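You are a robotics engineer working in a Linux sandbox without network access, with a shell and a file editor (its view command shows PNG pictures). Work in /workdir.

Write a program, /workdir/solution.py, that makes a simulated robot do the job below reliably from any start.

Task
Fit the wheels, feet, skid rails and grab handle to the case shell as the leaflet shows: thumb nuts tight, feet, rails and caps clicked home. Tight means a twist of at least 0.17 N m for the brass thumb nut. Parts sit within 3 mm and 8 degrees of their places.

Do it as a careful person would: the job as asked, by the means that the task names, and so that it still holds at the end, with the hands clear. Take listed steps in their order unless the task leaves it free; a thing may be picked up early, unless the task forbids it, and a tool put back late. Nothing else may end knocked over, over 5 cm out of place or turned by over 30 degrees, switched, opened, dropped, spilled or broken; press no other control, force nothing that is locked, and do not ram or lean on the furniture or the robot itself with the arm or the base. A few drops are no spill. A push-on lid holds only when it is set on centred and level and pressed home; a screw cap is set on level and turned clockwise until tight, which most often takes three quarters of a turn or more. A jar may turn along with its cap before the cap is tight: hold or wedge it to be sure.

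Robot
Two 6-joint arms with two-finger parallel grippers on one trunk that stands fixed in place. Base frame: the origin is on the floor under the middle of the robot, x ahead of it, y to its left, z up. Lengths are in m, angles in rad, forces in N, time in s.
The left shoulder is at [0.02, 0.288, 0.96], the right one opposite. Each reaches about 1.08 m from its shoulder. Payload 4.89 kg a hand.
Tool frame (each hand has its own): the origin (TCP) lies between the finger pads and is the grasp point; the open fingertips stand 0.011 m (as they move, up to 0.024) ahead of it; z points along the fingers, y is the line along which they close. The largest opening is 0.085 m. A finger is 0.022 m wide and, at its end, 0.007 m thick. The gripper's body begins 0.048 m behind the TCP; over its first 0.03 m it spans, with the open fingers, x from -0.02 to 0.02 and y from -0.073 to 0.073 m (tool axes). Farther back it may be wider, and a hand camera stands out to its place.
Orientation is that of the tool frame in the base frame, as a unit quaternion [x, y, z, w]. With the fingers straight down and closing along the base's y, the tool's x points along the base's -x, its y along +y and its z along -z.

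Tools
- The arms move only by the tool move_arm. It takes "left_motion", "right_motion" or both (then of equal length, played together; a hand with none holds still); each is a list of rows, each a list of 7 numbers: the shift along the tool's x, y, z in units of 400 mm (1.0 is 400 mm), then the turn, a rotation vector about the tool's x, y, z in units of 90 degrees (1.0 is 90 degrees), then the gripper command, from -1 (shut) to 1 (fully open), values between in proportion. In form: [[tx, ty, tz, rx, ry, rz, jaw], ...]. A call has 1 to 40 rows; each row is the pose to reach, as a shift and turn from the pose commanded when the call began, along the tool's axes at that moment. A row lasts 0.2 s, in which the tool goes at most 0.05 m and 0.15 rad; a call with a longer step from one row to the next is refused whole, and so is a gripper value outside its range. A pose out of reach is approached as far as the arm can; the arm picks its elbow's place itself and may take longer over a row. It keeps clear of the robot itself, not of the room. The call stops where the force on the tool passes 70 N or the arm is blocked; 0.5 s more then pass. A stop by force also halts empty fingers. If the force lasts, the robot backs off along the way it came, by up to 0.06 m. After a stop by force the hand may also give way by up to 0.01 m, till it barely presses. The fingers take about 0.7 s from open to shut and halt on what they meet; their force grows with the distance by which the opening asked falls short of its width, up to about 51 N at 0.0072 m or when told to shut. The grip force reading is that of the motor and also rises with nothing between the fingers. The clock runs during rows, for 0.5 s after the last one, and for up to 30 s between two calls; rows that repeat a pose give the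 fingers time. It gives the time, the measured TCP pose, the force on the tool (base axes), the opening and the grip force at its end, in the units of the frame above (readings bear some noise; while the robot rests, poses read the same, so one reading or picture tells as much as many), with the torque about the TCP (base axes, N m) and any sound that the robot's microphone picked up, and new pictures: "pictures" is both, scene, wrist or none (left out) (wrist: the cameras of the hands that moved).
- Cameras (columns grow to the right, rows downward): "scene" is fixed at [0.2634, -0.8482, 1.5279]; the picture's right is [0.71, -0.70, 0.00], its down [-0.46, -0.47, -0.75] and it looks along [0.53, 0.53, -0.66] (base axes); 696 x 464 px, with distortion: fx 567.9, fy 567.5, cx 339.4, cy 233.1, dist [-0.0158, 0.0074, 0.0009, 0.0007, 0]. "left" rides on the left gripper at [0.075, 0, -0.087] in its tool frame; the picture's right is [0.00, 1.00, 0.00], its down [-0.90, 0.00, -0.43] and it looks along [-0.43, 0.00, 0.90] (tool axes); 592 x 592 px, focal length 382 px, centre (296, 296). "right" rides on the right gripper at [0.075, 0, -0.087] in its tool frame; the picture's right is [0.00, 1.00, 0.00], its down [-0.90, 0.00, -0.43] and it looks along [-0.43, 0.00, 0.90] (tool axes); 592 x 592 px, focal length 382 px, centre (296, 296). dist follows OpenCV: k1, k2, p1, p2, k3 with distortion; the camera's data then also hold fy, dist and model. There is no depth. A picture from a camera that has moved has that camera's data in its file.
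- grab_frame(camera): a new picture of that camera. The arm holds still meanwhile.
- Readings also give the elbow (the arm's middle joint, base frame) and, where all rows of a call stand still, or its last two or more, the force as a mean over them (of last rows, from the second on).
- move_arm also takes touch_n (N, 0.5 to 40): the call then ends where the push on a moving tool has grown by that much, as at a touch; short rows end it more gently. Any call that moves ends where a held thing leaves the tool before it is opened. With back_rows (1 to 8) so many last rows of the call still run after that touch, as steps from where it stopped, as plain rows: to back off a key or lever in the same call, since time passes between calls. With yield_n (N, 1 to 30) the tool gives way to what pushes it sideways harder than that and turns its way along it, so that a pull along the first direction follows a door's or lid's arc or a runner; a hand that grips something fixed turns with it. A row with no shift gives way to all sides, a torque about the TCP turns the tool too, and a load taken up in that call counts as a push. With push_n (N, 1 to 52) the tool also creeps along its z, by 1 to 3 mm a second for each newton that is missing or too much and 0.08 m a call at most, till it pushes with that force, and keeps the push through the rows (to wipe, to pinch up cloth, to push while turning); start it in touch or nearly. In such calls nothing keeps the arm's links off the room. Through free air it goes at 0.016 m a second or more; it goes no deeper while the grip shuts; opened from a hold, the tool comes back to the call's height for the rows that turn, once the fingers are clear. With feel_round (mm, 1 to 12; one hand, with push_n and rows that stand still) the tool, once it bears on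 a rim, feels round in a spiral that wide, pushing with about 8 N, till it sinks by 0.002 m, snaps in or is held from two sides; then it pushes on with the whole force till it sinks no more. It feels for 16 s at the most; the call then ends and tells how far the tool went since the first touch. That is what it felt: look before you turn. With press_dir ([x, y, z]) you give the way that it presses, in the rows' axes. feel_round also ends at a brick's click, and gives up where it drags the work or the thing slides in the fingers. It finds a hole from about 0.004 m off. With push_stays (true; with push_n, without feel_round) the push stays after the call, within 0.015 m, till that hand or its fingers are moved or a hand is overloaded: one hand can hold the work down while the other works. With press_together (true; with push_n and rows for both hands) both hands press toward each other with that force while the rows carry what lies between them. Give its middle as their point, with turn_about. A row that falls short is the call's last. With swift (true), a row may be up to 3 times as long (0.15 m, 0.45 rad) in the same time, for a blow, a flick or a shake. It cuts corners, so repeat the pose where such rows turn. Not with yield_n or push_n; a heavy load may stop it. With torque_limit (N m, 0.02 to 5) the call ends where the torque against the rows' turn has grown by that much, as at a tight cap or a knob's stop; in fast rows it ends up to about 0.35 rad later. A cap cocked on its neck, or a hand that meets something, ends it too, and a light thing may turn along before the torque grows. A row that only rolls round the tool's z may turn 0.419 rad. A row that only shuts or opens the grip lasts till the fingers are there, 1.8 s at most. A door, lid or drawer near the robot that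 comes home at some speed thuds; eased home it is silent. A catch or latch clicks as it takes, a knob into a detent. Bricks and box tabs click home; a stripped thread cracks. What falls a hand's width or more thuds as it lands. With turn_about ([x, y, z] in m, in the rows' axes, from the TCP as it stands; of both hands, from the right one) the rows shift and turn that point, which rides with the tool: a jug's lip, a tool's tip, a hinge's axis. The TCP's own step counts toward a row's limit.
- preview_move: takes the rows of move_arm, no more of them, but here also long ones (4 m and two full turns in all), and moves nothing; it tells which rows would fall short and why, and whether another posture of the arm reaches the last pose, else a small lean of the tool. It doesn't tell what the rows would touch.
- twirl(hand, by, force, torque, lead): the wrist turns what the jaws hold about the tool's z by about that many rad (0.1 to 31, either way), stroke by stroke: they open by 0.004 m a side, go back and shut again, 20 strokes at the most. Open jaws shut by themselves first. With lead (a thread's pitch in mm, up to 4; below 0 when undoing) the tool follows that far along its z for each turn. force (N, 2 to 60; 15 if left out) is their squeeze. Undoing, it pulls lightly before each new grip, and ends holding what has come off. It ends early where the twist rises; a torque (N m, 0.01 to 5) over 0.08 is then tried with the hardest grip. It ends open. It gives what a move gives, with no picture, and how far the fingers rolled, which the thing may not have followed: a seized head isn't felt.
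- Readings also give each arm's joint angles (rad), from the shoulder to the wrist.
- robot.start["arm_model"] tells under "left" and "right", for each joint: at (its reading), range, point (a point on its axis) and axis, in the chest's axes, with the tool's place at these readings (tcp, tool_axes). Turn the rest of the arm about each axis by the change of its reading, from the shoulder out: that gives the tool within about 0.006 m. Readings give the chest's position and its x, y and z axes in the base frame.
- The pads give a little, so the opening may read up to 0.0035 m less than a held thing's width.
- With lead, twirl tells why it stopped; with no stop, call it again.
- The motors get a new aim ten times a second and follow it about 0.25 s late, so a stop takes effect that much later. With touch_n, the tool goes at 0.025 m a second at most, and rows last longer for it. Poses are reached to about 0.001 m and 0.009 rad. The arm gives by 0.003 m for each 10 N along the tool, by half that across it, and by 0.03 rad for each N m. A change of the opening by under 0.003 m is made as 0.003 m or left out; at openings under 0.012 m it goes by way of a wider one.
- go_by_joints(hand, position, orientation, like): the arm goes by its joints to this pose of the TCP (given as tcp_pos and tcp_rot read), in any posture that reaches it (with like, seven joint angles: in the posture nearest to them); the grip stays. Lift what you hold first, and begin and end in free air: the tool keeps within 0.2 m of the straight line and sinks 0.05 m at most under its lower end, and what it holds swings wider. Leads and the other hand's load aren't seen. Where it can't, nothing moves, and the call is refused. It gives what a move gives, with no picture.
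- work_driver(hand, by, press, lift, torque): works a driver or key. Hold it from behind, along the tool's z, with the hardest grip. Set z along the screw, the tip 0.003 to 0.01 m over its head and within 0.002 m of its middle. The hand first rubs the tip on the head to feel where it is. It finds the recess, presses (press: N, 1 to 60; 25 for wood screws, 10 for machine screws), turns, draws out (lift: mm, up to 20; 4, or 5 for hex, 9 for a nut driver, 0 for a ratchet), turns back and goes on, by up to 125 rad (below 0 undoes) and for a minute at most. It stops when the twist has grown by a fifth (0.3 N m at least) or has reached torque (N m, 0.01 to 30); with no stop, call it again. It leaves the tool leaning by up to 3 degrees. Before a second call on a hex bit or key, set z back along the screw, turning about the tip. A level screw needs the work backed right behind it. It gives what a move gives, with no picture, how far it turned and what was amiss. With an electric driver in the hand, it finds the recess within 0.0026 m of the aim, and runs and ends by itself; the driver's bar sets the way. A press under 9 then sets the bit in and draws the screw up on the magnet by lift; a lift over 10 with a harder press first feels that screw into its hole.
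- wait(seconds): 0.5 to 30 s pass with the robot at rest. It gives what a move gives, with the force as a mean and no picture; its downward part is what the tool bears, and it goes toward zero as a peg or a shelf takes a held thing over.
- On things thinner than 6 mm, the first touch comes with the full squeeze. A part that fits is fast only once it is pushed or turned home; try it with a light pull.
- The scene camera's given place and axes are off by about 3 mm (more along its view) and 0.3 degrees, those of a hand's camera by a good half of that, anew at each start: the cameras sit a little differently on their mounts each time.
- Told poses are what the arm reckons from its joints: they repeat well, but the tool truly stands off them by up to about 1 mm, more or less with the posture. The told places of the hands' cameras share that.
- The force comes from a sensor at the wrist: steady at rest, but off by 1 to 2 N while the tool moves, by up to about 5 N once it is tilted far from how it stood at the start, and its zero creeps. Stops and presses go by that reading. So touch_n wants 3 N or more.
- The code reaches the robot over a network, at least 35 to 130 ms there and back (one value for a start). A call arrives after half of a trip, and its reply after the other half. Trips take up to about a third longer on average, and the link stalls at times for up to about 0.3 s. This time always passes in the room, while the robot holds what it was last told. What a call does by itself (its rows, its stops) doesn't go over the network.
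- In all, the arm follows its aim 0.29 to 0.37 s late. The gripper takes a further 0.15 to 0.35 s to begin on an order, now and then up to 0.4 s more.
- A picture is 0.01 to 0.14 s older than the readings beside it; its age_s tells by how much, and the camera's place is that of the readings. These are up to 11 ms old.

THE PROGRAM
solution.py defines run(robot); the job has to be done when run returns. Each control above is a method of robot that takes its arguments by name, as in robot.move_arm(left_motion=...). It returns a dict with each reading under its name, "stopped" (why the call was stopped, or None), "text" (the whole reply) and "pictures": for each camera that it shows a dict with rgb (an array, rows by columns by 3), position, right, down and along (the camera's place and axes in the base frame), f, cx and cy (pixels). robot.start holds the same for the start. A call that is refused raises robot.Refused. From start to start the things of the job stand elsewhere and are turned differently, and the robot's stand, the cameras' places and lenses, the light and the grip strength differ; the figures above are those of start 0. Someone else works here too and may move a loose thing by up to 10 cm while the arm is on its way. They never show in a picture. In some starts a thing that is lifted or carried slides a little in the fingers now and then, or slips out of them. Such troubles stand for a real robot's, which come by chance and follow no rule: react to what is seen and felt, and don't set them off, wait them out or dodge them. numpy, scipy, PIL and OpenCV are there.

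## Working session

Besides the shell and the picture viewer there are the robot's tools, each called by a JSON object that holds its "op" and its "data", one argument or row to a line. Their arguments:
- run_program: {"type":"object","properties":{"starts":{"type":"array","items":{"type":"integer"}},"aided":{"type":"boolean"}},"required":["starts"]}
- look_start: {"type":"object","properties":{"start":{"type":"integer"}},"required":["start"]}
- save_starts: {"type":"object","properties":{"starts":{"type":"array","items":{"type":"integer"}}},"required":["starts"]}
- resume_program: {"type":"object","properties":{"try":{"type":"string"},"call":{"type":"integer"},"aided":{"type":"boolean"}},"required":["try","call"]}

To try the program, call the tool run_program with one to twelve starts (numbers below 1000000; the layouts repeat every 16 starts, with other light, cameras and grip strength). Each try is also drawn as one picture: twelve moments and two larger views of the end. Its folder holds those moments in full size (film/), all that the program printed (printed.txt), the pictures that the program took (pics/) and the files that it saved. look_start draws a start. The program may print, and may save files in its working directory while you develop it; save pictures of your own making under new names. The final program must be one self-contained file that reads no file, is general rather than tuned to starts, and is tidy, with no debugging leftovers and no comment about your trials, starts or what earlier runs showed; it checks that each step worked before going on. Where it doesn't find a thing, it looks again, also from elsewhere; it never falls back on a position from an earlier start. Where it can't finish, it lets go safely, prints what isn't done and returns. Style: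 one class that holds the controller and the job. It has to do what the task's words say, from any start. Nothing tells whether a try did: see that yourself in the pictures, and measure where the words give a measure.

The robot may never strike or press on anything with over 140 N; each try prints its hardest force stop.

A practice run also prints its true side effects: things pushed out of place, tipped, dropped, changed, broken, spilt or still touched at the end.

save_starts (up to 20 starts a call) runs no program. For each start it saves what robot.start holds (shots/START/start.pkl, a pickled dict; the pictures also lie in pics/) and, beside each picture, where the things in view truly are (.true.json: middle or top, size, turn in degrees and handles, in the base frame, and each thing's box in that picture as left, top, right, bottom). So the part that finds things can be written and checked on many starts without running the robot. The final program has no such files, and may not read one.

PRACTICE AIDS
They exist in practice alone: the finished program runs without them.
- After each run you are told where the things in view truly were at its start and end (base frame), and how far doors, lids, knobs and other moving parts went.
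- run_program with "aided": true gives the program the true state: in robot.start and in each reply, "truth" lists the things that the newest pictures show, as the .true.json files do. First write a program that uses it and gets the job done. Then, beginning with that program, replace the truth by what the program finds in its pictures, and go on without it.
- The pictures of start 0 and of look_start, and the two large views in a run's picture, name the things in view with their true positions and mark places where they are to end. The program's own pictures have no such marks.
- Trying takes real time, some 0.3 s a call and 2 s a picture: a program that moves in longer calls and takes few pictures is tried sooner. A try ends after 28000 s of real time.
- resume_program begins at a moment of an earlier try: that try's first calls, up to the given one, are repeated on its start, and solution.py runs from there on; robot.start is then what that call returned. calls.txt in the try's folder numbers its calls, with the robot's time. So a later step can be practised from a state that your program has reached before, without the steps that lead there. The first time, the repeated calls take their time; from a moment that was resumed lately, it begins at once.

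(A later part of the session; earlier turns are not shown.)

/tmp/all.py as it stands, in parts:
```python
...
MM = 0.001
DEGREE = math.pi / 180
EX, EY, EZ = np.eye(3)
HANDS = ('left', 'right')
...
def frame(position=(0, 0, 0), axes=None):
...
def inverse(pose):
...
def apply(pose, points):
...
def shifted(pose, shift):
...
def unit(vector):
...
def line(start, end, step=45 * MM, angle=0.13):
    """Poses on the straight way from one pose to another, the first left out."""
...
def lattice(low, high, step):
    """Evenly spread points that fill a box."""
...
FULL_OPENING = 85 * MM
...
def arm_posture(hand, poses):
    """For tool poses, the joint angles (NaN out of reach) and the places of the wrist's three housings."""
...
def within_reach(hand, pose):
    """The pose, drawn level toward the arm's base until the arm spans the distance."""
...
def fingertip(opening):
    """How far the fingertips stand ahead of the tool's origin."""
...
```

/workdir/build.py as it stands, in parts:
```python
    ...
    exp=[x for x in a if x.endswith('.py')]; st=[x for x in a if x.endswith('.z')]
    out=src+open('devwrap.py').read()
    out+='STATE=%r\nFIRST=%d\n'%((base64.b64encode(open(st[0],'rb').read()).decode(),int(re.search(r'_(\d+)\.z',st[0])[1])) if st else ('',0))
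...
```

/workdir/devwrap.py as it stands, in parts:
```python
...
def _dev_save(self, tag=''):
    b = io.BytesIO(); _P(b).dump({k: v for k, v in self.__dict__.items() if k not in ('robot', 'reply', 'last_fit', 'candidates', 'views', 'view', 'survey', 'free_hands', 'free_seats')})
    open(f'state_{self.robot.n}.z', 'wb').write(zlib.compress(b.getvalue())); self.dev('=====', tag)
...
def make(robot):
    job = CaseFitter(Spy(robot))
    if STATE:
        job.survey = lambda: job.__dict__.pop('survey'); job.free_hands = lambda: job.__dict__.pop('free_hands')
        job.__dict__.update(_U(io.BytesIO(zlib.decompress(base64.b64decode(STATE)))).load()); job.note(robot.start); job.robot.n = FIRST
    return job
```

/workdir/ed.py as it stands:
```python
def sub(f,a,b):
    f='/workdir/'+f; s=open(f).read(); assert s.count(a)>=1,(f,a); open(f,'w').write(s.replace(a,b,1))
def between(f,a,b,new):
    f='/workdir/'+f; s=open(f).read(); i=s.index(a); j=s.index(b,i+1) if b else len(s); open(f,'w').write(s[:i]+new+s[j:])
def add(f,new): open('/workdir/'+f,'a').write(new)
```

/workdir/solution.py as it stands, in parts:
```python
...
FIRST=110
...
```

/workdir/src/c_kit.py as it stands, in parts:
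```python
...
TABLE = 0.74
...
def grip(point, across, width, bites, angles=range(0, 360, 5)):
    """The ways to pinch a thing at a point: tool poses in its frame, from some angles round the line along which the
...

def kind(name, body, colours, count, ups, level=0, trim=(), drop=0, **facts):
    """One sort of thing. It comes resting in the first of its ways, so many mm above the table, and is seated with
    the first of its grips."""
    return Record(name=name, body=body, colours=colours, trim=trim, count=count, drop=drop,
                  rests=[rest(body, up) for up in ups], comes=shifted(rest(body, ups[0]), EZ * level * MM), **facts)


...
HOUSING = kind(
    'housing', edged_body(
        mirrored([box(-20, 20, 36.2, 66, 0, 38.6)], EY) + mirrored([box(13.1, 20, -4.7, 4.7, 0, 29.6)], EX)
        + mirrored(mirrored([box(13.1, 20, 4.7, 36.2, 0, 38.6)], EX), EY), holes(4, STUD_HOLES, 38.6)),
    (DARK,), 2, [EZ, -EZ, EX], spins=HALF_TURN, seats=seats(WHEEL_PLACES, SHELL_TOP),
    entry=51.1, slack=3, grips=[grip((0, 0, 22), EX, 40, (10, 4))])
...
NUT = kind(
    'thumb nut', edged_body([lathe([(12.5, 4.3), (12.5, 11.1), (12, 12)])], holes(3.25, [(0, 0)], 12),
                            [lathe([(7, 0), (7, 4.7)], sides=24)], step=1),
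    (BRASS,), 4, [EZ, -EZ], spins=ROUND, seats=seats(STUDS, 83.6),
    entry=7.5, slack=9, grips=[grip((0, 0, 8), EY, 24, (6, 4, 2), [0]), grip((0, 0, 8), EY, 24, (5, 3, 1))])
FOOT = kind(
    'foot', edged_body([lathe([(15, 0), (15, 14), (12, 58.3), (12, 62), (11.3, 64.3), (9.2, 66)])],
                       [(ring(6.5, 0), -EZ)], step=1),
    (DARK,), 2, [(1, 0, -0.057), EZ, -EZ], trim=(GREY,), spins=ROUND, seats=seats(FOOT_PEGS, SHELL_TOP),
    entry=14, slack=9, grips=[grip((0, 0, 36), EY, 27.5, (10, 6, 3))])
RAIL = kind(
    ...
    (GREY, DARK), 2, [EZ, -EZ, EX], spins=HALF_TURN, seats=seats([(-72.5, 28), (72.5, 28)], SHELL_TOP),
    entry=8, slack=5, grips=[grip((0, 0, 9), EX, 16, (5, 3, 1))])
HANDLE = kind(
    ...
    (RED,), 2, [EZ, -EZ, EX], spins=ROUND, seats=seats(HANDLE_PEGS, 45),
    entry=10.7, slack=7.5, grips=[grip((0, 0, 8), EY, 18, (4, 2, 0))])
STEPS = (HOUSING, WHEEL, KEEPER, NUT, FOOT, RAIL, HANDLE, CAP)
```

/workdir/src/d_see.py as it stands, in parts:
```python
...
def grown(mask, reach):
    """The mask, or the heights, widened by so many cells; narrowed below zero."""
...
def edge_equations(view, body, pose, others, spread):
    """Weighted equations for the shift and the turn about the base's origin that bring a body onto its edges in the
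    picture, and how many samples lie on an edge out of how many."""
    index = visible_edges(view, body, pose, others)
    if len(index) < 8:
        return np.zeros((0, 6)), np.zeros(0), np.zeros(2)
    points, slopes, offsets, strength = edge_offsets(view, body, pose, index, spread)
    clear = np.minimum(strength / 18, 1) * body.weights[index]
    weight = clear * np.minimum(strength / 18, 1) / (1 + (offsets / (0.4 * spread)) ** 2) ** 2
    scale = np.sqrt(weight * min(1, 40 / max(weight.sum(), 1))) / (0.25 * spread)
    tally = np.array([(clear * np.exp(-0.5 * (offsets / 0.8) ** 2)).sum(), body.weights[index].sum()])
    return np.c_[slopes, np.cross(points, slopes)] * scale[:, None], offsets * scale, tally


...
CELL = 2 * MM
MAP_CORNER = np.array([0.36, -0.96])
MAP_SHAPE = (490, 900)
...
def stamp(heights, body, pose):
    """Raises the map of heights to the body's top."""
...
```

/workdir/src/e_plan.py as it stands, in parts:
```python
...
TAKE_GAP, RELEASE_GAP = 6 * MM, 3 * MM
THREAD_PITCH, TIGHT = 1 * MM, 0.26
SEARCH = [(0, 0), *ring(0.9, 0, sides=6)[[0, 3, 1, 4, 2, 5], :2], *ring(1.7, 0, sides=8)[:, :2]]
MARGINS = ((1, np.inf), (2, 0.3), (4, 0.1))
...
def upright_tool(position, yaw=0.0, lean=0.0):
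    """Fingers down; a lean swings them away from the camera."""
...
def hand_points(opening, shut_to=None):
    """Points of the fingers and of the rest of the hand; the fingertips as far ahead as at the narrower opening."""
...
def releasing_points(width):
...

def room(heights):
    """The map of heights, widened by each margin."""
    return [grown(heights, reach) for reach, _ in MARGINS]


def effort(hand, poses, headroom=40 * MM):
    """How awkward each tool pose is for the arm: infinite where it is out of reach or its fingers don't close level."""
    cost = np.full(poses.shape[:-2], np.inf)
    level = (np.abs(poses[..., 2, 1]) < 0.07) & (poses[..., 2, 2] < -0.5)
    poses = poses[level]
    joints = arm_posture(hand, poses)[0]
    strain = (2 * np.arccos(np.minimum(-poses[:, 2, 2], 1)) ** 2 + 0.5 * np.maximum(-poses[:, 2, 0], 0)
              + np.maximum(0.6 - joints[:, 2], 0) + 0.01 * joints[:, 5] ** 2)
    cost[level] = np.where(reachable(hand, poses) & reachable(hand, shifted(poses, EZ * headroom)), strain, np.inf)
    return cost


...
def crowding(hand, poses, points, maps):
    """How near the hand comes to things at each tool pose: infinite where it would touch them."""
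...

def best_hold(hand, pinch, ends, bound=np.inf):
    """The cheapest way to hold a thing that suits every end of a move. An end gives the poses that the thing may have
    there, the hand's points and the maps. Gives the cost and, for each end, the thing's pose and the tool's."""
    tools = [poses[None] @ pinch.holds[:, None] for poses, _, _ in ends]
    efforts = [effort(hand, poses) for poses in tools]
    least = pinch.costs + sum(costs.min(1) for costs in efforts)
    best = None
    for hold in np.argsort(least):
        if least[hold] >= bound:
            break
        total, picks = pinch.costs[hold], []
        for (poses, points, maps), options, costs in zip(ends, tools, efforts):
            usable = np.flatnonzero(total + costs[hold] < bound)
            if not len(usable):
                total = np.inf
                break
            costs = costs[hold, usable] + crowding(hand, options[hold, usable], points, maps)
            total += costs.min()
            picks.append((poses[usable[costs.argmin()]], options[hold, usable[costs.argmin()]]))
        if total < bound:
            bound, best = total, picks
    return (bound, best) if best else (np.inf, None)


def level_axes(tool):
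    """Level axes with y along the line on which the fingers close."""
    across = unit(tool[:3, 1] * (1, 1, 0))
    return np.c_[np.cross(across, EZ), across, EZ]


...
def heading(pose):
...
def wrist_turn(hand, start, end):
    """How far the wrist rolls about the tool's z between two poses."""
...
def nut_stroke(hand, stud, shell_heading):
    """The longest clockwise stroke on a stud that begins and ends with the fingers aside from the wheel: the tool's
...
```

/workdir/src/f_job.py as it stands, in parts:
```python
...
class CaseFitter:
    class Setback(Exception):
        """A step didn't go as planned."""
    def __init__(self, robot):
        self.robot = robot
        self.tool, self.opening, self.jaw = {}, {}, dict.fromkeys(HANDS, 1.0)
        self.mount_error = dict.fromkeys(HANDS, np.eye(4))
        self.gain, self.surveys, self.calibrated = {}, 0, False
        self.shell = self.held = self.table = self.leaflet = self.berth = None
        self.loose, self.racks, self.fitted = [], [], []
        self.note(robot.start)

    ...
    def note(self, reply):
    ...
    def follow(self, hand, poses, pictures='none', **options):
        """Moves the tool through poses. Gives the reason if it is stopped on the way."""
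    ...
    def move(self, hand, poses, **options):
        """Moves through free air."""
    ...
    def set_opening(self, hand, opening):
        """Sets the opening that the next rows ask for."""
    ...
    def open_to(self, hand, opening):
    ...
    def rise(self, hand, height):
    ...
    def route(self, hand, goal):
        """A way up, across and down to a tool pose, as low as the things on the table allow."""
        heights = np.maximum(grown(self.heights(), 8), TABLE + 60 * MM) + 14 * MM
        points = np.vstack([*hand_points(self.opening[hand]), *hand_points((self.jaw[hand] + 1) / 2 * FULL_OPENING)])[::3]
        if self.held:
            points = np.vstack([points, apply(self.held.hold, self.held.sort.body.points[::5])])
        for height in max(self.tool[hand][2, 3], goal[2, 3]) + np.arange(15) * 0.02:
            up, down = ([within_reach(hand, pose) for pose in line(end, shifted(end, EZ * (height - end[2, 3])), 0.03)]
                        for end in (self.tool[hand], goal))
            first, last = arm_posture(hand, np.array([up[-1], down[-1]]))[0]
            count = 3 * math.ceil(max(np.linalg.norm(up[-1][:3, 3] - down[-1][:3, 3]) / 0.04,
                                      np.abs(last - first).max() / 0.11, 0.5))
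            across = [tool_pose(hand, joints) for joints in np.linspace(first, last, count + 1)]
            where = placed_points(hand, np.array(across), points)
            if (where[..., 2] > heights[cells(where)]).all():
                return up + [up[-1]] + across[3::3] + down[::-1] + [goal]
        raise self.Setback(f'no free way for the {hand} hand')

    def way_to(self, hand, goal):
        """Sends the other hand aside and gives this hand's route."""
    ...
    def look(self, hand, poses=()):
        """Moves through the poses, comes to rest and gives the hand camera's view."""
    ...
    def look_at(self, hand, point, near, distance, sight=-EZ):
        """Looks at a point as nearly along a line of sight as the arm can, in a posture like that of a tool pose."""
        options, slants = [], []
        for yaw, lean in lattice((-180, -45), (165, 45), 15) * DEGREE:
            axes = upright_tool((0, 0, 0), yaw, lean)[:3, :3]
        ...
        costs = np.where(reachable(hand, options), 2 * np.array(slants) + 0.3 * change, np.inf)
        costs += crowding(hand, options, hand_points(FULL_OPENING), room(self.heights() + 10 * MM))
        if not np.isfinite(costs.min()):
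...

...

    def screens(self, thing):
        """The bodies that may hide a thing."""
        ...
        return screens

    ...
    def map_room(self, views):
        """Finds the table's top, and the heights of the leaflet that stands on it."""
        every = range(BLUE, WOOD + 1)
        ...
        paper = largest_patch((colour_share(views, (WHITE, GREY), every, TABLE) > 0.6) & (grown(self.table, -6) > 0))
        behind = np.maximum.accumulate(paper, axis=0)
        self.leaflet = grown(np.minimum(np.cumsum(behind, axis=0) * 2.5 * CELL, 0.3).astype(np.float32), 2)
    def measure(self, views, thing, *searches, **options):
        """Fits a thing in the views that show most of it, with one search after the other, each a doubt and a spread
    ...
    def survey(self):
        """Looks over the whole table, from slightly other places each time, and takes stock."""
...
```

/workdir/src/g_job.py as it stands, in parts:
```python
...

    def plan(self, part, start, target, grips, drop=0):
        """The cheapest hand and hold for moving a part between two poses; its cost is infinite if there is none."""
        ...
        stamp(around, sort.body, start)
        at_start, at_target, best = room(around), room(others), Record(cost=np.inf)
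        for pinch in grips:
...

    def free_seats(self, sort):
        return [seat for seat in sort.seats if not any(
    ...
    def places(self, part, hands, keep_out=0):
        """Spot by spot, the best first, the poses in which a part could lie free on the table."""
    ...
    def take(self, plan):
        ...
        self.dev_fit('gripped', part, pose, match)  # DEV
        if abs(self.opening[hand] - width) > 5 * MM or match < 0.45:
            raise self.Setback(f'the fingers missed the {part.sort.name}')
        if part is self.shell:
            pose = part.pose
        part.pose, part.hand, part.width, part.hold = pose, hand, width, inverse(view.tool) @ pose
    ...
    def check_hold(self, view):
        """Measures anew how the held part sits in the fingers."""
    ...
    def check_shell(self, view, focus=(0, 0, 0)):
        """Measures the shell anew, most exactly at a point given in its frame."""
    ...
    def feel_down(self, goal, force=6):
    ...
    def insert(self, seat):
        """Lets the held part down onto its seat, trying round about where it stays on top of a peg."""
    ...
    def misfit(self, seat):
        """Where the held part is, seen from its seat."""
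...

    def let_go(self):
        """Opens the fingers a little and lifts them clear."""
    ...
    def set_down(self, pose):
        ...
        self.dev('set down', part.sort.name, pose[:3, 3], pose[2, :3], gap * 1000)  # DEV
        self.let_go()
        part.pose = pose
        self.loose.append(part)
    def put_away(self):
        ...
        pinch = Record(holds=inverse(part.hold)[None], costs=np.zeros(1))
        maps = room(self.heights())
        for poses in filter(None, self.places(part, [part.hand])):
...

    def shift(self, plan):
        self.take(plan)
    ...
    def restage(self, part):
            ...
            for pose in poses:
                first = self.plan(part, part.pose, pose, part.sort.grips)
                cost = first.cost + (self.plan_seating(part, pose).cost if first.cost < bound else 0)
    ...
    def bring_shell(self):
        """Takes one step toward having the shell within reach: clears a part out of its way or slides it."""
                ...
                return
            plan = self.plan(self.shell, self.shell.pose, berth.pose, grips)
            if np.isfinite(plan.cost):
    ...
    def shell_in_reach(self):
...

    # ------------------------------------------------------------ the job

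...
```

View /workdir/v/a.png

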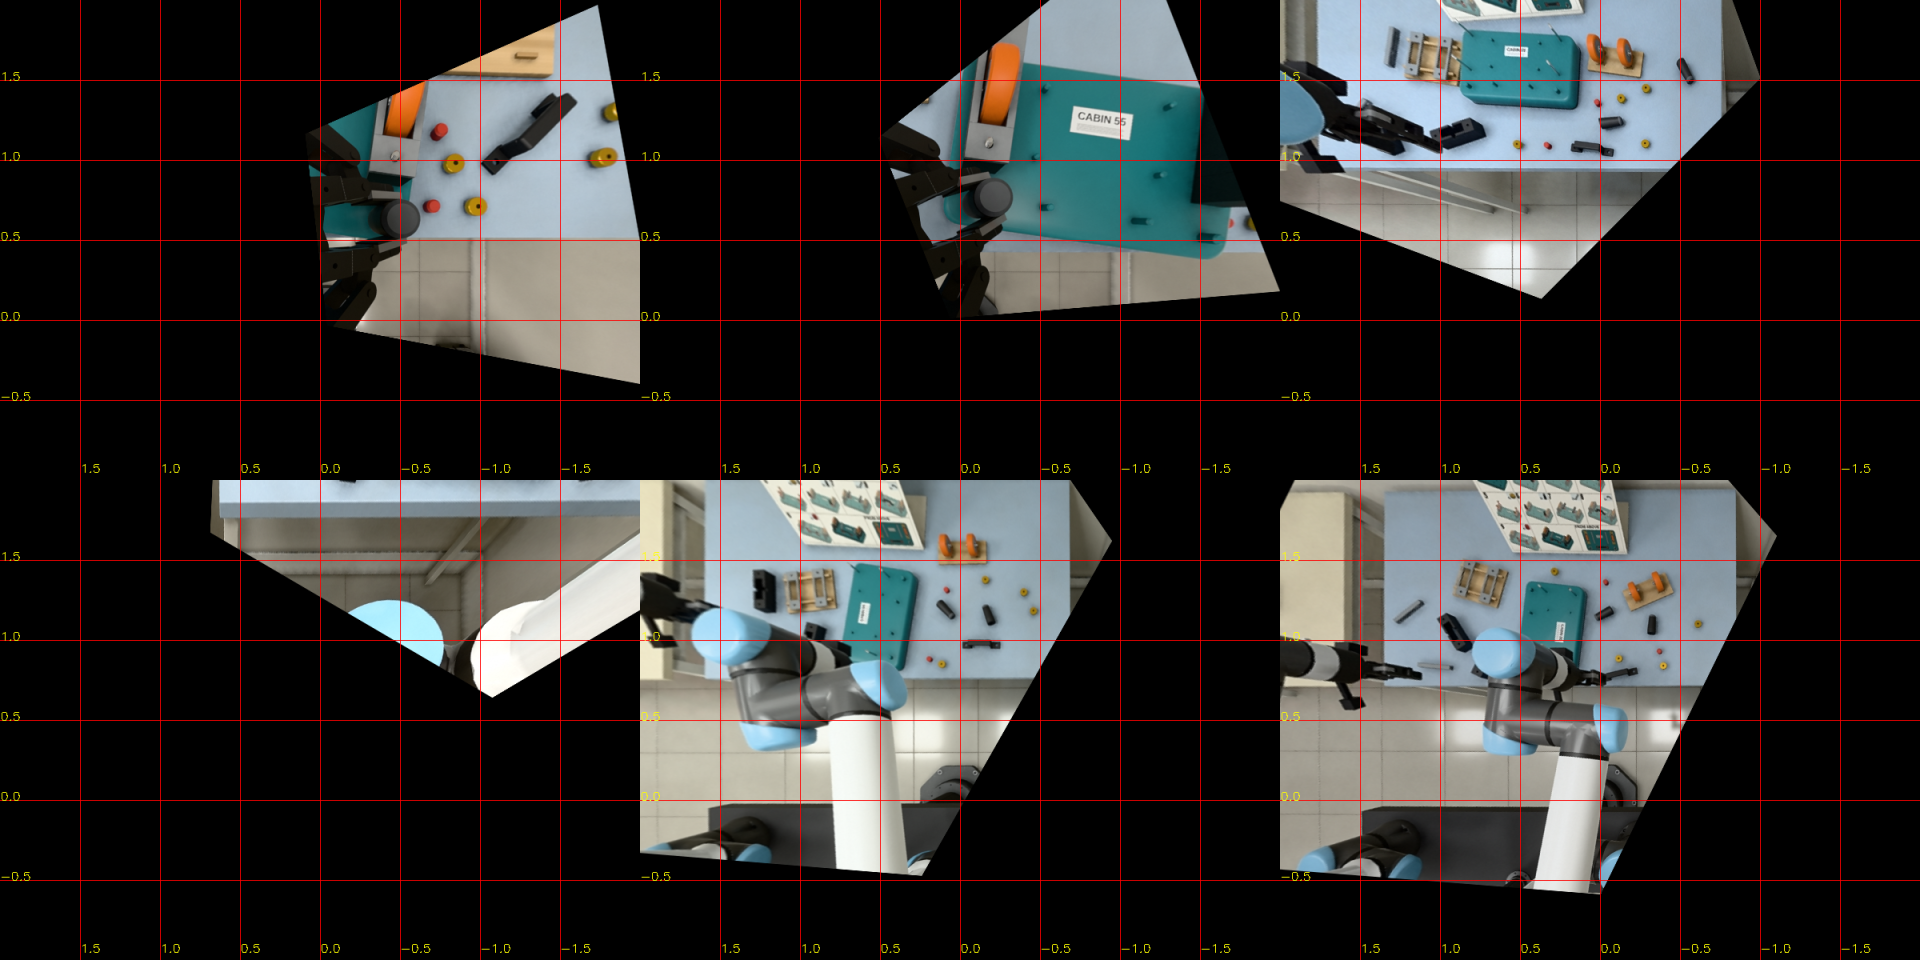

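```bash
cd /workdir && python - <<'E'
from ed import *
# foot model
sub('src/c_kit.py',"[(15, 0), (15, 14), (12, 58.3), (12, 62), (11.3, 64.3), (9.2, 66)]","[(14.9, 0), (14.9, 12), (12.4, 58.3), (12.4, 63.2), (9.55, 66)]")
sub('src/c_kit.py',"entry=14, slack=9, grips=[grip((0, 0, 36), EY, 27.5, (10, 6, 3))])","entry=14, slack=9, clicks=[(0, 0, 66)], grips=[grip((0, 0, 36), EY, 27.5, (10, 6, 3))])")
sub('src/c_kit.py',"entry=8, slack=5, grips","entry=8, slack=5, clicks=[(0, 0, 15.7), (0, 40, 15.7), (0, -40, 15.7)], grips")
sub('src/c_kit.py',"entry=10.7, slack=7.5, grips","entry=10.7, slack=7.5, clicks=[(0, 0, 15)], grips")
sub('src/c_kit.py',"level=0, trim=(), drop=0, **facts):","level=0, trim=(), drop=0, clicks=(), **facts):")
sub('src/c_kit.py',"count=count, drop=drop,\n","count=count, drop=drop, clicks=clicks,\n")
# foreshortening
sub('src/d_see.py',"""    clear = np.minimum(strength / 18, 1) * body.weights[index]
""","""    sight = unit(body.points[index] - apply(inverse(pose), view.pose[:3, 3]))
    lengths = body.weights[index] * np.linalg.norm(np.cross(body.tangents[index], sight), axis=1)
    clear = np.minimum(strength / 18, 1) * lengths
""")
sub('src/d_see.py',"sum(), body.weights[index].sum()])","sum(), lengths.sum()])")
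# wall
between('src/e_plan.py',"def room(heights):","def effort(","")
sub('src/f_job.py',"    def screens(self, thing):",'''    def room(self, heights):
        """The map of heights with the wall beside the table, widened by each margin."""
        heights = np.where(np.arange(MAP_SHAPE[1]) < self.wall + 10, np.float32(2), heights)
        return [grown(heights, reach) for reach, _ in MARGINS]

    def screens(self, thing):''')
sub('src/f_job.py',"hand_points(FULL_OPENING), room(self","hand_points(FULL_OPENING), self.room(self")
sub('src/g_job.py',"room(around), room(others)","self.room(around), self.room(others)")
sub('src/g_job.py',"maps = room(self.heights())","maps = self.room(self.heights())")
sub('src/f_job.py',"TABLE + 60 * MM) + 14 * MM\n","TABLE + 60 * MM) + 14 * MM\n        heights[:, :self.wall] = 2\n")
sub('src/f_job.py',"self.gain, self.surveys, self.calibrated = {}, 0, False","self.gain, self.surveys, self.wall, self.calibrated = {}, 0, 0, False")
sub('src/f_job.py','''"""Finds the table's top, and the heights of the leaflet that stands on it."""''','''"""Finds the table's top, the heights of the leaflet on it, and how far the arm may swing past its right end."""''')
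sub('src/f_job.py',"        behind = np.maximum","        self.wall = max(int(self.table.any(0).argmax() - 0.12 / CELL), 1)\n        behind = np.maximum")
# camera dip at the seat
sub('src/e_plan.py',"def effort(hand, poses, headroom=40 * MM):\n    \"\"\"How awkward each tool pose is for the arm: infinite where it is out of reach or its fingers don't close level.\"\"\"",
 "def effort(hand, poses, headroom=40 * MM, dip=1):\n    \"\"\"How awkward each tool pose is for the arm: infinite where it is out of reach, its fingers don't close level\n    or its camera's side dips too far.\"\"\"")
sub('src/e_plan.py',"& (poses[..., 2, 2] < -0.5)\n","& (poses[..., 2, 2] < -0.5) & (poses[..., 2, 0] > -dip)\n")
between('src/e_plan.py',"def best_hold(","def level_axes(",'''def best_hold(hand, pinch, ends, bound=np.inf):
    """The cheapest way to hold a thing that suits every end of a move. An end gives the poses that the thing may have
    there, the hand's points, the maps and the dip. Gives the cost and, for each end, the thing's pose and the tool's."""
    tools = [end.poses[None] @ pinch.holds[:, None] for end in ends]
    efforts = [effort(hand, poses, dip=end.dip) for end, poses in zip(ends, tools)]
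    least = pinch.costs + sum(costs.min(1) for costs in efforts)
    best = None
    for hold in np.argsort(least):
        if least[hold] >= bound:
            break
        total, picks = pinch.costs[hold], []
        for end, options, costs in zip(ends, tools, efforts):
            usable = np.flatnonzero(total + costs[hold] < bound)
            if not len(usable):
                total = np.inf
                break
            costs = costs[hold, usable] + crowding(hand, options[hold, usable], end.points, end.maps)
            total += costs.min()
            picks.append((end.poses[usable[costs.argmin()]], options[hold, usable[costs.argmin()]]))
        if total < bound:
            bound, best = total, picks
    return (bound, best) if best else (np.inf, None)


''')
between('src/g_job.py',"    def plan(self","    def free_seats(",'''    def plan(self, part, start, target, seating=False, grips=None):
        """The cheapest hand and hold for moving a part between two poses; its cost is infinite if there is none."""
        sort, others = part.sort, self.heights([part, *self.fitted] if part is self.shell else [part])
        around = self.heights() if part is self.shell else others.copy()
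        stamp(around, sort.body, start)
        at_start, at_target, best = self.room(around), self.room(others), Record(cost=np.inf)
        drop, spins = EZ * sort.drop * MM * seating, np.array(sort.spins)
        for pinch in grips or sort.grips[:1 if seating else None]:
            ends = [Record(poses=start @ spins, points=hand_points(pinch.width + 2 * TAKE_GAP, pinch.width),
                           maps=at_start, dip=1),
                    Record(poses=shifted(target, drop) @ spins, points=releasing_points(pinch.width),
                           maps=at_target, dip=0.4 if seating else 1)]
            for hand in HANDS:
                cost, picks = best_hold(hand, pinch, ends, best.cost)
                if picks:
                    best = Record(cost=cost, part=part, hand=hand, width=pinch.width, start=picks[0][0],
                                  take=picks[0][1], target=shifted(picks[1][0], -drop))
        return best

    def plan_seating(self, part, start):
        return min((self.plan(part, start, self.shell.pose @ seat, True) for seat in self.free_seats(part.sort)),
                   key=lambda plan: plan.cost)

''')
sub('src/g_job.py',"self.plan(part, part.pose, pose, part.sort.grips)","self.plan(part, part.pose, pose)")
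sub('src/g_job.py',"self.plan(part, part.pose, pose, part.sort.grips)","self.plan(part, part.pose, pose)")
sub('src/g_job.py',"berth.pose, grips)","berth.pose, grips=grips)")
sub('src/g_job.py',"""        if abs(self.opening[hand] - width) > 5 * MM or match < 0.45:
            raise self.Setback(f'the fingers missed the {part.sort.name}')
        if part is self.shell:
""","""        if abs(self.opening[hand] - width) > 4 * MM:
            raise self.Setback(f'the fingers missed the {part.sort.name}')
        if part is self.shell or match < 0.5:
""")
between('src/g_job.py',"    def let_go(self):","    def shift(self",'''    def let_go(self, part):
        """Opens the fingers a little and lifts them clear."""
        self.held = None
        self.open_to(part.hand, part.width + 2 * RELEASE_GAP)
        self.rise(part.hand, 60 * MM)

    def set_down(self, pose):
        """Sets the held part down on the table."""
        part = self.held
        above = within_reach(part.hand, shifted(pose, EZ * 30 * MM) @ inverse(part.hold))
        self.check_hold(self.look(part.hand, self.way_to(part.hand, above)))
        self.feel_down(shifted(pose, EZ * 5 * MM) @ inverse(part.hold))
        self.feel_down(shifted(pose, -EZ * 1.5 * MM) @ inverse(part.hold), 3)
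        self.dev('set down', part.sort.name, pose[:3, 3], pose[2, :3], ((self.tool[part.hand] @ part.hold)[2, 3] - pose[2, 3]) * 1000)  # DEV
        part.pose = pose
        self.loose.append(part)
        self.let_go(part)

    def put_away(self):
        """Sets the held part down wherever there is room."""
        part, lift = self.held, EZ * 8 * MM
        pinch = Record(holds=inverse(part.hold)[None], costs=np.zeros(1))
        end = Record(points=releasing_points(part.width), maps=self.room(self.heights()), dip=1)
        for poses in filter(None, self.places(part, [part.hand])):
            end.poses = shifted(np.vstack([pose @ np.array(part.sort.spins) for pose in poses]), lift)
            picks = best_hold(part.hand, pinch, [end])[1]
            if picks:
                return self.set_down(shifted(picks[0][0], -lift))
        raise self.Setback(f'no room for the {part.sort.name}')

''')
sub('src/g_job.py',"        self.let_go()\n        self.check_shell","        self.let_go(shell)\n        self.check_shell")
between('src/g_job.py',"    # ------------------------------------------------------------ the job",None,'''    # ------------------------------------------------------------ making parts fast

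    def roll(self, hand, angle, step, before=(0,), after=(), **options):
        """Rolls the tool round its z, with some mm along it before and after. Gives the reason if it is stopped."""
        count = max(math.ceil(abs(angle) / step), 1)
        rows = ([(depth, 0) for depth in before] + [(before[-1], angle * (k + 1) / count) for k in range(count)]
                + [(depth, angle) for depth in after])
        rows = [[0, 0, depth * MM / 0.4, 0, 0, turning / (math.pi / 2), self.jaw[hand]] for depth, turning in rows]
        return self.note(self.robot.move_arm(**{hand + '_motion': rows}, **options))['stopped']

    def screw_on(self, nut, free_turns):
        """Turns the nut between the fingers down till it is tight, briskly for so many turns. The open fingers go
        back high enough to clear the wheel."""
        hand, turns, snug = nut.hand, 0, False
        start, sweep = nut_stroke(hand, self.tool[hand][:2, 3], heading(self.shell.pose))
        self.roll(hand, wrist_turn(hand, self.tool[hand], start), 0.4)
        while not (snug and self.tighten(nut)):
            if turns > 10:
                raise self.Setback('the thumb nut does not get tight')
            self.set_opening(hand, 0)
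            step = 0.4 if turns + sweep / (2 * math.pi) < free_turns else 0.12
            snug = self.roll(hand, sweep - wrist_turn(hand, start, self.tool[hand]), step, (0, 0.5), torque_limit=0.14)
            angle = wrist_turn(hand, start, self.tool[hand])
            turns += angle / (2 * math.pi)
            self.dev('stroke', turns, free_turns, snug and snug[:60], self.reply[hand + '_wrist_force'], self.reply[hand + '_ft_torque'], self.opening[hand] * 1000)  # DEV
            if abs(self.opening[hand] - nut.width) > 3 * MM:
                raise self.Setback('the thumb nut is not in the fingers')
            self.set_opening(hand, nut.width + 2 * RELEASE_GAP)
            self.roll(hand, -angle, 0.4, (0, -7, -7), (-7,))
            self.move(hand, [start])
        nut.fast = True

    def tighten(self, nut):
        """Grips a nut and turns on in small steps. Tells whether the torque came up to that of a tight one."""
        hand = nut.hand
        zero = self.reply[hand + '_ft_torque'][2]
        self.open_to(hand, 0)
        for _ in range(12):
            self.roll(hand, 0.06, 0.06)
            self.dev('   twist', self.reply[hand + '_ft_torque'][2], zero)  # DEV
            if self.reply[hand + '_ft_torque'][2] - zero > TIGHT:
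                return True
        return False

    def press_on(self, part, point):
        """Presses on a point of a part with the shut fingertips, ever harder, till it clicks. Tells whether it did,
        and how far the point then stands above its place."""
        top = apply(self.shell.pose @ part.seat, np.array(point) * MM)
        tools = np.array([upright_tool(top, yaw, lean) @ frame(-EZ * fingertip(0))
                          for yaw, lean in lattice((-180, 0), (165, 20), 10) * DEGREE])
        maps = self.room(self.heights([part]))
        costs = np.array([effort(hand, tools) + crowding(hand, tools, hand_points(0), maps) + 0.3 * (hand != part.hand)
                          + 0.03 * np.abs(arm_posture(hand, tools)[0] - arm_posture(hand, self.tool[hand])[0]).sum(1)
                          for hand in HANDS])
        if not np.isfinite(costs).any():
            raise self.Setback(f'no room to press the {part.sort.name}')
        side, best = np.unravel_index(np.nanargmin(costs), costs.shape)
        hand, tool, clicked = HANDS[side], tools[best], False
        self.set_opening(hand, 0)
        self.move(hand, self.way_to(hand, shifted(tool, EZ * 20 * MM)))
        zero = self.reply[hand + '_wrist_force'][2]
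        self.follow(hand, line(self.tool[hand], shifted(tool, -EZ * 3 * MM), 3 * MM), touch_n=5)
        for _ in range(12):
            force = self.reply[hand + '_wrist_force'][2] - zero
            self.dev('   press', force, (self.tool[hand] - tool)[:3, 3] * 1000)  # DEV
            clicked = clicked or 'click' in self.reply['text']
            if force > (10 if clicked else FIRM_PUSH):
                break
            self.move(hand, [shifted(self.tool[hand], -EZ * min(2.5, 1 + 0.2 * (FIRM_PUSH - force)) * MM)])
        height = (self.tool[hand] - tool)[2, 3]
        self.rise(hand, 45 * MM)
        return clicked, height

    def press_home(self, part):
        for point in part.sort.clicks:
            clicked, height = self.press_on(part, point)
            self.dev('pressed', part.sort.name, clicked, height * 1000)  # DEV
            if clicked:
                part.fast = True
                return
        raise self.Setback(f'the {part.sort.name} does not click home')

    # ------------------------------------------------------------ the job

    def check_seated(self, part, view):
        """Looks whether a part stands at its seat; if not, it no longer counts as fitted."""
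        self.check_shell(view, part.seat[:3, 3])
        part.pose = self.shell.pose @ part.seat
        pose, match = self.measure([view], part, ((1, 1, 1, 1, 1, 1), 5), ((1, 1, 6, 2, 2, 1), 20))
        self.dev_fit('fitted', part, pose, match)  # DEV
        shift = np.abs(apply(pose, part.sort.body.vertices) - apply(part.pose, part.sort.body.vertices)).max(0)
        if match < 0.5 or shift[:2].max() > 4 * MM or shift[2] > max(part.sort.slack, 5) * MM:
            self.fitted = [other for other in self.fitted if other is not part]
            raise self.Setback(f'the {part.sort.name} is not at its seat')

    def finish(self, part, view):
        """Checks a part that was let go on its seat, and makes it fast if it isn't yet."""
        hand = part.hand
        self.check_seated(part, view)
        if part.sort.clicks:
            self.press_home(part)
        elif part.sort is NUT and not part.fast:
            self.set_opening(hand, part.width + 2 * RELEASE_GAP)
            self.move(hand, self.way_to(hand, nut_stroke(hand, part.pose[:2, 3], heading(self.shell.pose))[0]))
            self.screw_on(part, 0)
            self.let_go(part)
        part.fast = True
        self.dev_save(part.sort.name)  # DEV

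    def fit(self, plan):
        """Takes a part to its seat and makes it fast."""
        part, seat = plan.part, inverse(self.shell.pose) @ plan.target
        self.dev('plan', part.sort.name, plan.hand, plan.cost, 'lean', math.degrees(math.acos(min(-plan.take[2, 2], 1))))  # DEV
        self.take(plan)
        self.insert(seat)
        height = self.misfit(seat)[2]
        part.seat, part.fast, self.held = seat, False, None
        self.fitted.append(part)
        if part.sort is NUT:
            self.screw_on(part, height / THREAD_PITCH - 1)
        self.let_go(part)
        self.finish(part, self.look(part.hand))

    def advance(self, sort):
        """Does the next thing that brings a part of this sort to its seat."""
        for part in self.fitted:
            if not part.fast:
                middle = apply(self.shell.pose @ part.seat, sort.body.middle)
                return self.finish(part, self.look_at(part.hand, middle, self.tool[part.hand], 0.22))
        parts = [part for part in self.loose if part.sort is sort]
        if not parts:
            raise self.Setback(f'no {sort.name} is to be seen')
        if sort is HOUSING or self.shell_in_reach():
            plan = min((self.plan_seating(part, part.pose) for part in parts), key=lambda plan: plan.cost)
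            if np.isfinite(plan.cost):
                return self.fit(plan)
        if self.fitted and not self.shell_in_reach():
            return self.bring_shell()
        if not any(map(self.restage, parts)):
            raise self.Setback(f'no way to bring the {sort.name} to its seat')

    def free_hands(self):
        """Puts down what is held, or opens the fingers where they hold nothing, and lifts the hands clear."""
        part = self.held
        if part and part is not self.shell and abs(self.opening[part.hand] - part.width) < 5 * MM:
            self.rise(part.hand, 40 * MM)
            self.put_away()
        self.held = None
        for hand in HANDS:
            if self.tool[hand][2, 3] < TABLE + 0.18:
                if self.jaw[hand] == -1:
                    self.open_to(hand, self.opening[hand] + 2 * RELEASE_GAP)
                self.rise(hand, TABLE + 0.18 - self.tool[hand][2, 3])

    def undone(self, sort):
        return sort.count - sum(part.sort is sort and part.fast for part in self.fitted)

    def work(self):
        setbacks, surveyed = 0, False
        for sort in STEPS:
            while self.undone(sort):
                try:
                    if surveyed:
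                        self.advance(sort)
                    else:
                        self.free_hands()
                        self.survey()
                        surveyed = True
                        self.dev_save('survey')  # DEV
                except self.Setback as setback:
                    print(f'Setback: {setback}')
                    setbacks, surveyed = setbacks + 1, False
                    if setbacks > self.patience:
                        return
''')
sub('src/e_plan.py',"THREAD_PITCH, TIGHT = 1 * MM, 0.26\n","THREAD_PITCH, TIGHT, FIRM_PUSH = 1 * MM, 0.26, 52\n")
sub('src/f_job.py',"        self.robot = robot\n","        self.robot, self.patience = robot, 3\n")
sub('devwrap.py',"job.robot.n = FIRST","job.robot.n = FIRST; job.wall = job.wall or max(int(job.table.any(0).argmax() - 0.12 / CELL), 1); [setattr(p, 'fast', True) for p in job.fitted if not hasattr(p, 'fast')]")
sub('devwrap.py',"'free_seats')","'free_seats', 'undone', 'patience')")
E
cat > x4.py <<'E'
def run(robot):
    J = make(robot); J.patience = 1
    real = J.undone
    J.undone = lambda sort: 0 if sort is NUT else real(sort)
    print('wall', J.wall * CELL + MAP_CORNER[1])
    J.work()
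E
python build.py x4.py runs/014_start19/state_110.z
```

```text
1652 lines
```

{"op": "resume_program", "data": {
  "try": "014_start19",
  "call": 110
}}

```text
start 19: the program ran to its end; ended at 506 s after 62 calls; force stops 0; side effects: none; picture: runs/019_start19/film.png
truly, at the start (base frame, m): teal case shell middle [0.807, -0.113, 0.785], turned -87.0 degrees; black wheel housing middle [0.723, 0.142, 0.759], turned -86.0 degrees; orange case wheel middle [0.878, -0.349, 0.78], turned 178.0 degrees; grey axle keeper middle [0.894, 0.218, 0.759], turned -90.0 degrees; black wheel housing middle [0.713, 0.222, 0.759], turned -102.0 degrees; orange case wheel middle [0.875, -0.439, 0.78], turned 178.0 degrees; grey axle keeper middle [0.893, 0.128, 0.759], turned -90.0 degrees; black grab handle middle [0.753, -0.44, 0.757], turned 135.0 degrees; black case foot middle [0.976, -0.199, 0.754], turned -106.0 degrees; grey skid rail middle [0.95, 0.337, 0.748], turned -116.0 degrees; red handle cap middle [0.654, -0.314, 0.747], turned 74.0 degrees; black case foot middle [1.03, -0.54, 0.754], turned -53.0 degrees; grey skid rail middle [0.734, 0.349, 0.748], turned 33.0 degrees; red handle cap middle [0.754, -0.324, 0.747], turned -115.0 degrees; brass thumb nut middle [0.783, -0.565, 0.746], turned -18.0 degrees; brass thumb nut middle [0.719, -0.545, 0.746], turned -30.0 degrees
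truly, at the end (base frame, m): teal case shell middle [0.733, -0.113, 0.785], turned -98.0 degrees; black wheel housing middle [0.741, -0.25, 0.799], turned -98.0 degrees; orange case wheel middle [0.742, -0.25, 0.814], turned 172.0 degrees; grey axle keeper middle [0.779, 0.016, 0.821], turned -98.0 degrees; black wheel housing middle [0.78, 0.016, 0.799], turned -98.0 degrees; orange case wheel middle [0.781, 0.016, 0.814], turned 172.0 degrees; grey axle keeper middle [0.74, -0.251, 0.821], turned -98.0 degrees; black grab handle middle [0.753, -0.44, 0.757], turned 135.0 degrees; black case foot middle [0.677, 0.032, 0.813], turned 111.0 degrees; grey skid rail middle [0.95, 0.337, 0.748], turned -116.0 degrees; red handle cap middle [0.654, -0.314, 0.747], turned 74.0 degrees; black case foot middle [1.03, -0.54, 0.754], turned -53.0 degrees; grey skid rail middle [0.734, 0.349, 0.748], turned 33.0 degrees; red handle cap middle [0.754, -0.324, 0.747], turned -115.0 degrees; brass thumb nut middle [0.783, -0.565, 0.746], turned -18.0 degrees; brass thumb nut middle [0.719, -0.545, 0.746], turned -30.0 degrees
press 12.8 [0.86 0.16 1.11]
[132 414s]    press 17.9 [ 1.06 -0.14  0.91]
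  [133] move_arm: heard: snap
[133 414s]    press 20.8 [ 0.26 -0.34 -0.39]
[134 415s]    press 27.2 [ 0.26 -0.34 -0.39]
[135 416s]    press 31.0 [ 0.26 -0.24 -0.49]
[136 417s]    press 36.7 [ 0.26 -0.24 -0.49]
[137 418s]    press 40.5 [ 0.36 -0.24 -0.49]
[138 419s]    press 46.4 [ 0.36 -0.24 -0.49]
[139 420s]    press 50.1 [ 0.36 -0.14 -0.49]
[141 423s] pressed foot False -0.489
Setback: the foot does not click home
[155 476s] missing []
    shell        0.90 up  1.00 [ 731.5 -114.6  785.5] -98.3
    housing      0.85 up  1.00 [778.7  15.4 799.3] 81.7
    housing      0.83 up  1.00 [ 739.5 -252.8  799.3] 81.7
    wheel        0.82 up -0.00 [ 739.5 -252.8  813.5] 171.7
    wheel        0.82 up -0.00 [778.7  15.4 813.5] -8.3
    keeper       0.87 up  1.00 [778.7  15.4 821. ] 81.7
    keeper       0.83 up  1.00 [ 739.5 -252.8  821. ] -98.3
    foot         0.88 up  1.00 [675.9  30.4 813. ] -68.3
    wheel rack   0.00 up  1.00 [ 873.9 -395.4  746. ] 88.3
    keeper rack  0.00 up  1.00 [893.  172.  748.5] 90.0
    thumb nut    0.83 up  1.00 [ 781.9 -566.   746. ] 0.1
    cap          0.83 up  1.00 [ 753.2 -324.9  747.5] -0.1
    thumb nut    0.84 up  1.00 [ 709.8 -344.5  746. ] 0.8
    foot         0.81 up -0.06 [1029.7 -541.8  753.9] -52.6
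    thumb nut    0.79 up  1.00 [ 652.2 -373.9  746. ] 0.2
    handle       0.75 up  1.00 [ 752.1 -441.5  756.8] 135.1
    rail         0.64 up  1.00 [734.7 348.  747.9] 32.2
    rail         0.82 up  1.00 [951.1 336.1 747.9] 63.7
    cap          0.80 up  1.00 [ 652.5 -314.3  747.5] 2.1
    thumb nut    0.66 up  1.00 [ 718.  -546.2  746. ] -2.8
[155 476s] ===== survey
[157 487s] shell shell e0.91 c1.00 [0.18 0.16 0.  ] [ 0.  -0.   0.1] 
[157 487s]    6dof [-0.05 -0.   -0.  ] 0.287
[157 487s] fitted foot e0.74 c0.88 [0.03 0.06 0.78] [-0.03  0.01  0.05] 
[159 494s]    press 0.7 [-0.11  0.11 -0.29]
[160 494s]    press 3.9 [-0.11  0.11 -0.29]
[161 495s]    press 9.9 [-0.11  0.11 -0.29]
[162 496s]    press 13.6 [-0.11  0.11 -0.39]
[163 497s]    press 19.2 [-0.11  0.21 -0.39]
[164 498s]    press 23.3 [-0.01  0.21 -0.39]
[165 499s]    press 29.1 [-0.01  0.21 -0.49]
[166 500s]    press 33.0 [-0.01  0.21 -0.49]
[167 501s]    press 38.4 [-0.01  0.31 -0.49]
[168 502s]    press 42.8 [-0.01  0.31 -0.49]
[169 503s]    press 48.4 [-0.01  0.31 -0.49]
[170 504s]    press 50.4 [ 0.09  0.31 -0.49]
[172 506s] pressed foot False -0.589
Setback: the foot does not click home
```

```bash
cd /workdir && python - <<'E'
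from ed import *
sub('src/g_job.py',"clicked = clicked or 'click' in self.reply['text']","clicked = clicked or any(sound in self.reply['text'] for sound in ('snap', 'click'))")
between('src/g_job.py',"    def press_home(self","    # ------------------------------------------------------------ the job",'''    def press_home(self, part):
        for point in part.sort.clicks:
            clicked, height = self.press_on(part, point)
            self.dev('pressed', part.sort.name, clicked, height * 1000)  # DEV
        if not clicked and abs(height) > 1.5 * MM:
            raise self.Setback(f'the {part.sort.name} does not click home')

''')
E
grep -v "^    " runs/019_start19/printed.txt | head -24
python build.py x4.py runs/019_start19/state_155.z; sed -i 's/J.patience = 1/J.patience = 1; J.fitted[-1].fast = True/' solution.py
```

```text
wall -0.874
[110 0s] ===== survey
[110 0s] plan foot right 3.269 lean 43.262
[113 372s] seen foot e0.94 c0.98 [-0.28  0.93  0.  ] [-0.    0.   -0.07] 
[116 382s] gripped foot e0.35 c0.57 [-0.44 -0.42  0.34] [-0.49  0.13  0.03] open 28.0
[118 390s] in hand foot e0.90 c0.92 [ 0.22 -2.26 -0.41] [-0.83 -0.35  0.01] open 27.7
[118 390s] shell shell e0.84 c0.99 [-1.64 -0.6   0.  ] [ 0.   -0.    0.14] 
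[118 390s]    6dof [-0.1 -0.1 -0. ] 0.153
[120 395s] in hand foot e0.87 c0.94 [-0.36 -0.36 -0.08] [ 0.11  0.09 -0.02] open 27.7
[120 395s] shell shell e0.87 c0.99 [-0.18 -0.16 -0.  ] [ 0.    0.   -0.04] 
[120 395s]    6dof [-0.01 -0.06  0.  ] 0.057
[122 397s] off [-0.14  0.12 15.84]
[123 399s] down foot stopped in row 6 TOUCH [0.16 0.12 2.54]
[126 404s] shell shell e0.85 c0.99 [ 0.19  0.27 -0.  ] [ 0.   -0.   -0.01] 
[126 404s]    6dof [-0.04 -0.05  0.  ] -0.064
[126 404s] fitted foot e0.89 c0.80 [ 0.09 -0.01  1.52] [0.06 0.15 0.01] 
[128 410s]    press 0.3 [ 0.16 -0.24  1.11]
[129 411s]    press 5.4 [ 0.46 -0.24  1.01]
[130 412s]    press 9.3 [0.56 0.06 1.11]
[131 413s]    press 12.8 [0.86 0.16 1.11]
[132 414s]    press 17.9 [ 1.06 -0.14  0.91]
  [133] move_arm: heard: snap
[133 414s]    press 20.8 [ 0.26 -0.34 -0.39]
[134 415s]    press 27.2 [ 0.26 -0.34 -0.39]
1650 lines
```

{"op": "resume_program", "data": {
  "try": "019_start19",
  "call": 155
}}

```text
start 19: the program ran to its end; ended at 941 s after 206 calls; force stops 0; side effects: none; picture: runs/020_start19/film.png
truly, at the start (base frame, m): teal case shell middle [0.807, -0.113, 0.785], turned -87.0 degrees; black wheel housing middle [0.723, 0.142, 0.759], turned -86.0 degrees; orange case wheel middle [0.878, -0.349, 0.78], turned 178.0 degrees; grey axle keeper middle [0.894, 0.218, 0.759], turned -90.0 degrees; black wheel housing middle [0.713, 0.222, 0.759], turned -102.0 degrees; orange case wheel middle [0.875, -0.439, 0.78], turned 178.0 degrees; grey axle keeper middle [0.893, 0.128, 0.759], turned -90.0 degrees; black grab handle middle [0.753, -0.44, 0.757], turned 135.0 degrees; black case foot middle [0.976, -0.199, 0.754], turned -106.0 degrees; grey skid rail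 middle [0.95, 0.337, 0.748], turned -116.0 degrees; red handle cap middle [0.654, -0.314, 0.747], turned 74.0 degrees; black case foot middle [1.03, -0.54, 0.754], turned -53.0 degrees; grey skid rail middle [0.734, 0.349, 0.748], turned 33.0 degrees; red handle cap middle [0.754, -0.324, 0.747], turned -115.0 degrees; brass thumb nut middle [0.783, -0.565, 0.746], turned -18.0 degrees; brass thumb nut middle [0.719, -0.545, 0.746], turned -30.0 degrees
truly, at the end (base frame, m): teal case shell middle [0.733, -0.113, 0.785], turned -98.0 degrees; black wheel housing middle [0.742, -0.251, 0.799], turned -98.0 degrees; orange case wheel middle [0.742, -0.251, 0.814], turned 172.0 degrees; grey axle keeper middle [0.78, 0.016, 0.821], turned -98.0 degrees; black wheel housing middle [0.779, 0.016, 0.799], turned -98.0 degrees; orange case wheel middle [0.78, 0.016, 0.814], turned 172.0 degrees; grey axle keeper middle [0.741, -0.251, 0.821], turned -98.0 degrees; black grab handle middle [0.666, -0.103, 0.797], turned -98.0 degrees; black case foot middle [0.677, 0.031, 0.813], turned 114.0 degrees; grey skid rail middle [0.75, -0.189, 0.788], turned -98.0 degrees; red handle cap middle [0.673, -0.05, 0.795], turned 124.0 degrees; black case foot middle [0.638, -0.236, 0.813], turned 85.0 degrees; grey skid rail middle [0.771, -0.046, 0.788], turned 82.0 degrees; red handle cap middle [0.754, -0.324, 0.747], turned -115.0 degrees; brass thumb nut middle [0.783, -0.565, 0.746], turned -18.0 degrees; brass thumb nut middle [0.719, -0.545, 0.746], turned -30.0 degrees
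.  ] [ 0. -0. -0.] 
[334 845s] gripped cap e0.56 c0.60 [ 1.   -0.39  0.2 ] [-0.27  0.38  0.  ] open 17.6
[335 849s] in hand cap e0.78 c0.55 [-0.75  0.18  0.1 ] [ 0.49 -0.11  0.01] open 17.6
[335 849s] shell shell e0.86 c0.98 [ 0.09 -0.26  0.  ] [ 0.   -0.   -0.03] 
[335 849s]    6dof [-0.07 -0.17 -0.  ] 0.434
[337 854s] in hand cap e0.80 c0.00 [ 0.   -0.18  0.25] [ 0.16 -0.03  0.  ] open 17.6
[337 854s] shell shell e0.87 c0.98 [0.21 0.38 0.  ] [ 0.    0.   -0.01] 
[337 854s]    6dof [-0.02 -0.17 -0.  ] 0.38
[339 856s] off [ 0.52 -0.21 12.26]
[340 858s] down cap stopped in row 5 TOUCH [-0.25  0.17  2.86]
[343 862s] shell shell e0.92 c0.98 [-0.15 -0.08  0.  ] [ 0. -0.  0.] 
[343 862s]    6dof [-0.06  0.   -0.  ] 0.338
[343 862s] fitted cap e0.82 c0.00 [-0.38  0.44  2.67] [ 0.49  0.33 -0.02] 
Setback: the cap is not at its seat
[356 917s] missing [('cap', 1)]
[360 935s] identify cap [ 0.67 -0.06  0.79] [0.04 0.07] [(np.float64(0.79), [-0.0, 0.0, -1.0]), (np.float64(0.85), [0.03, 0.03, 1.0]), (np.float64(0.69), [1.0, -0.07, 0.01]), (np.float64(0.66), [0.96, -0.03, -0.27]), (np.float64(0.3), [-0.0, 0.0, -1.0]), (np.float64(0.22), [1.0, -0.0, -0.0])]
    shell        0.87 up  1.00 [ 731.9 -114.5  785.6] -98.2
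    housing      0.85 up  1.00 [778.8  15.7 799.3] 81.8
    housing      0.83 up  1.00 [ 740.3 -252.6  799.3] 81.8
    wheel        0.82 up -0.00 [ 740.3 -252.6  813.5] 171.8
    wheel        0.82 up -0.00 [778.8  15.7 813.5] -8.2
    keeper       0.87 up  1.00 [778.8  15.7 821. ] 81.8
    keeper       0.83 up  1.00 [ 740.3 -252.6  821. ] -98.2
    foot         0.88 up  1.00 [676.   30.5 813. ] -68.2
    foot         0.81 up  1.00 [ 637.4 -237.8  813. ] -83.2
    rail         0.64 up  1.00 [770.  -46.7 787.9] 81.8
    rail         0.82 up  1.00 [ 749.3 -190.2  787.9] -98.2
    handle       0.75 up  1.00 [ 664.5 -104.8  796.8] -98.2
    wheel rack   0.00 up  1.00 [ 874.  -395.9  746. ] 88.4
    keeper rack  0.00 up  1.00 [893.9 172.7 748.5] 89.1
    thumb nut    0.85 up  1.00 [ 782.  -565.8  746. ] 0.2
    cap          0.87 up  1.00 [ 753.2 -325.2  747.5] -0.1
    thumb nut    0.82 up  1.00 [ 709.6 -344.4  746. ] 0.7
    thumb nut    0.81 up  1.00 [ 651.9 -374.3  746. ] 0.1
    thumb nut    0.70 up  1.00 [ 718.  -546.1  746. ] -2.9
    cap          0.85 up  1.00 [672.7 -50.3 794.6] -3.4
[360 935s] ===== survey
[360 935s] plan cap right 0.674 lean 3.316
[361 941s] seen cap e0.77 c0.00 [-0.01 -0.07  0.  ] [0.   0.   0.16] 
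Setback: the cap is not where it was
```

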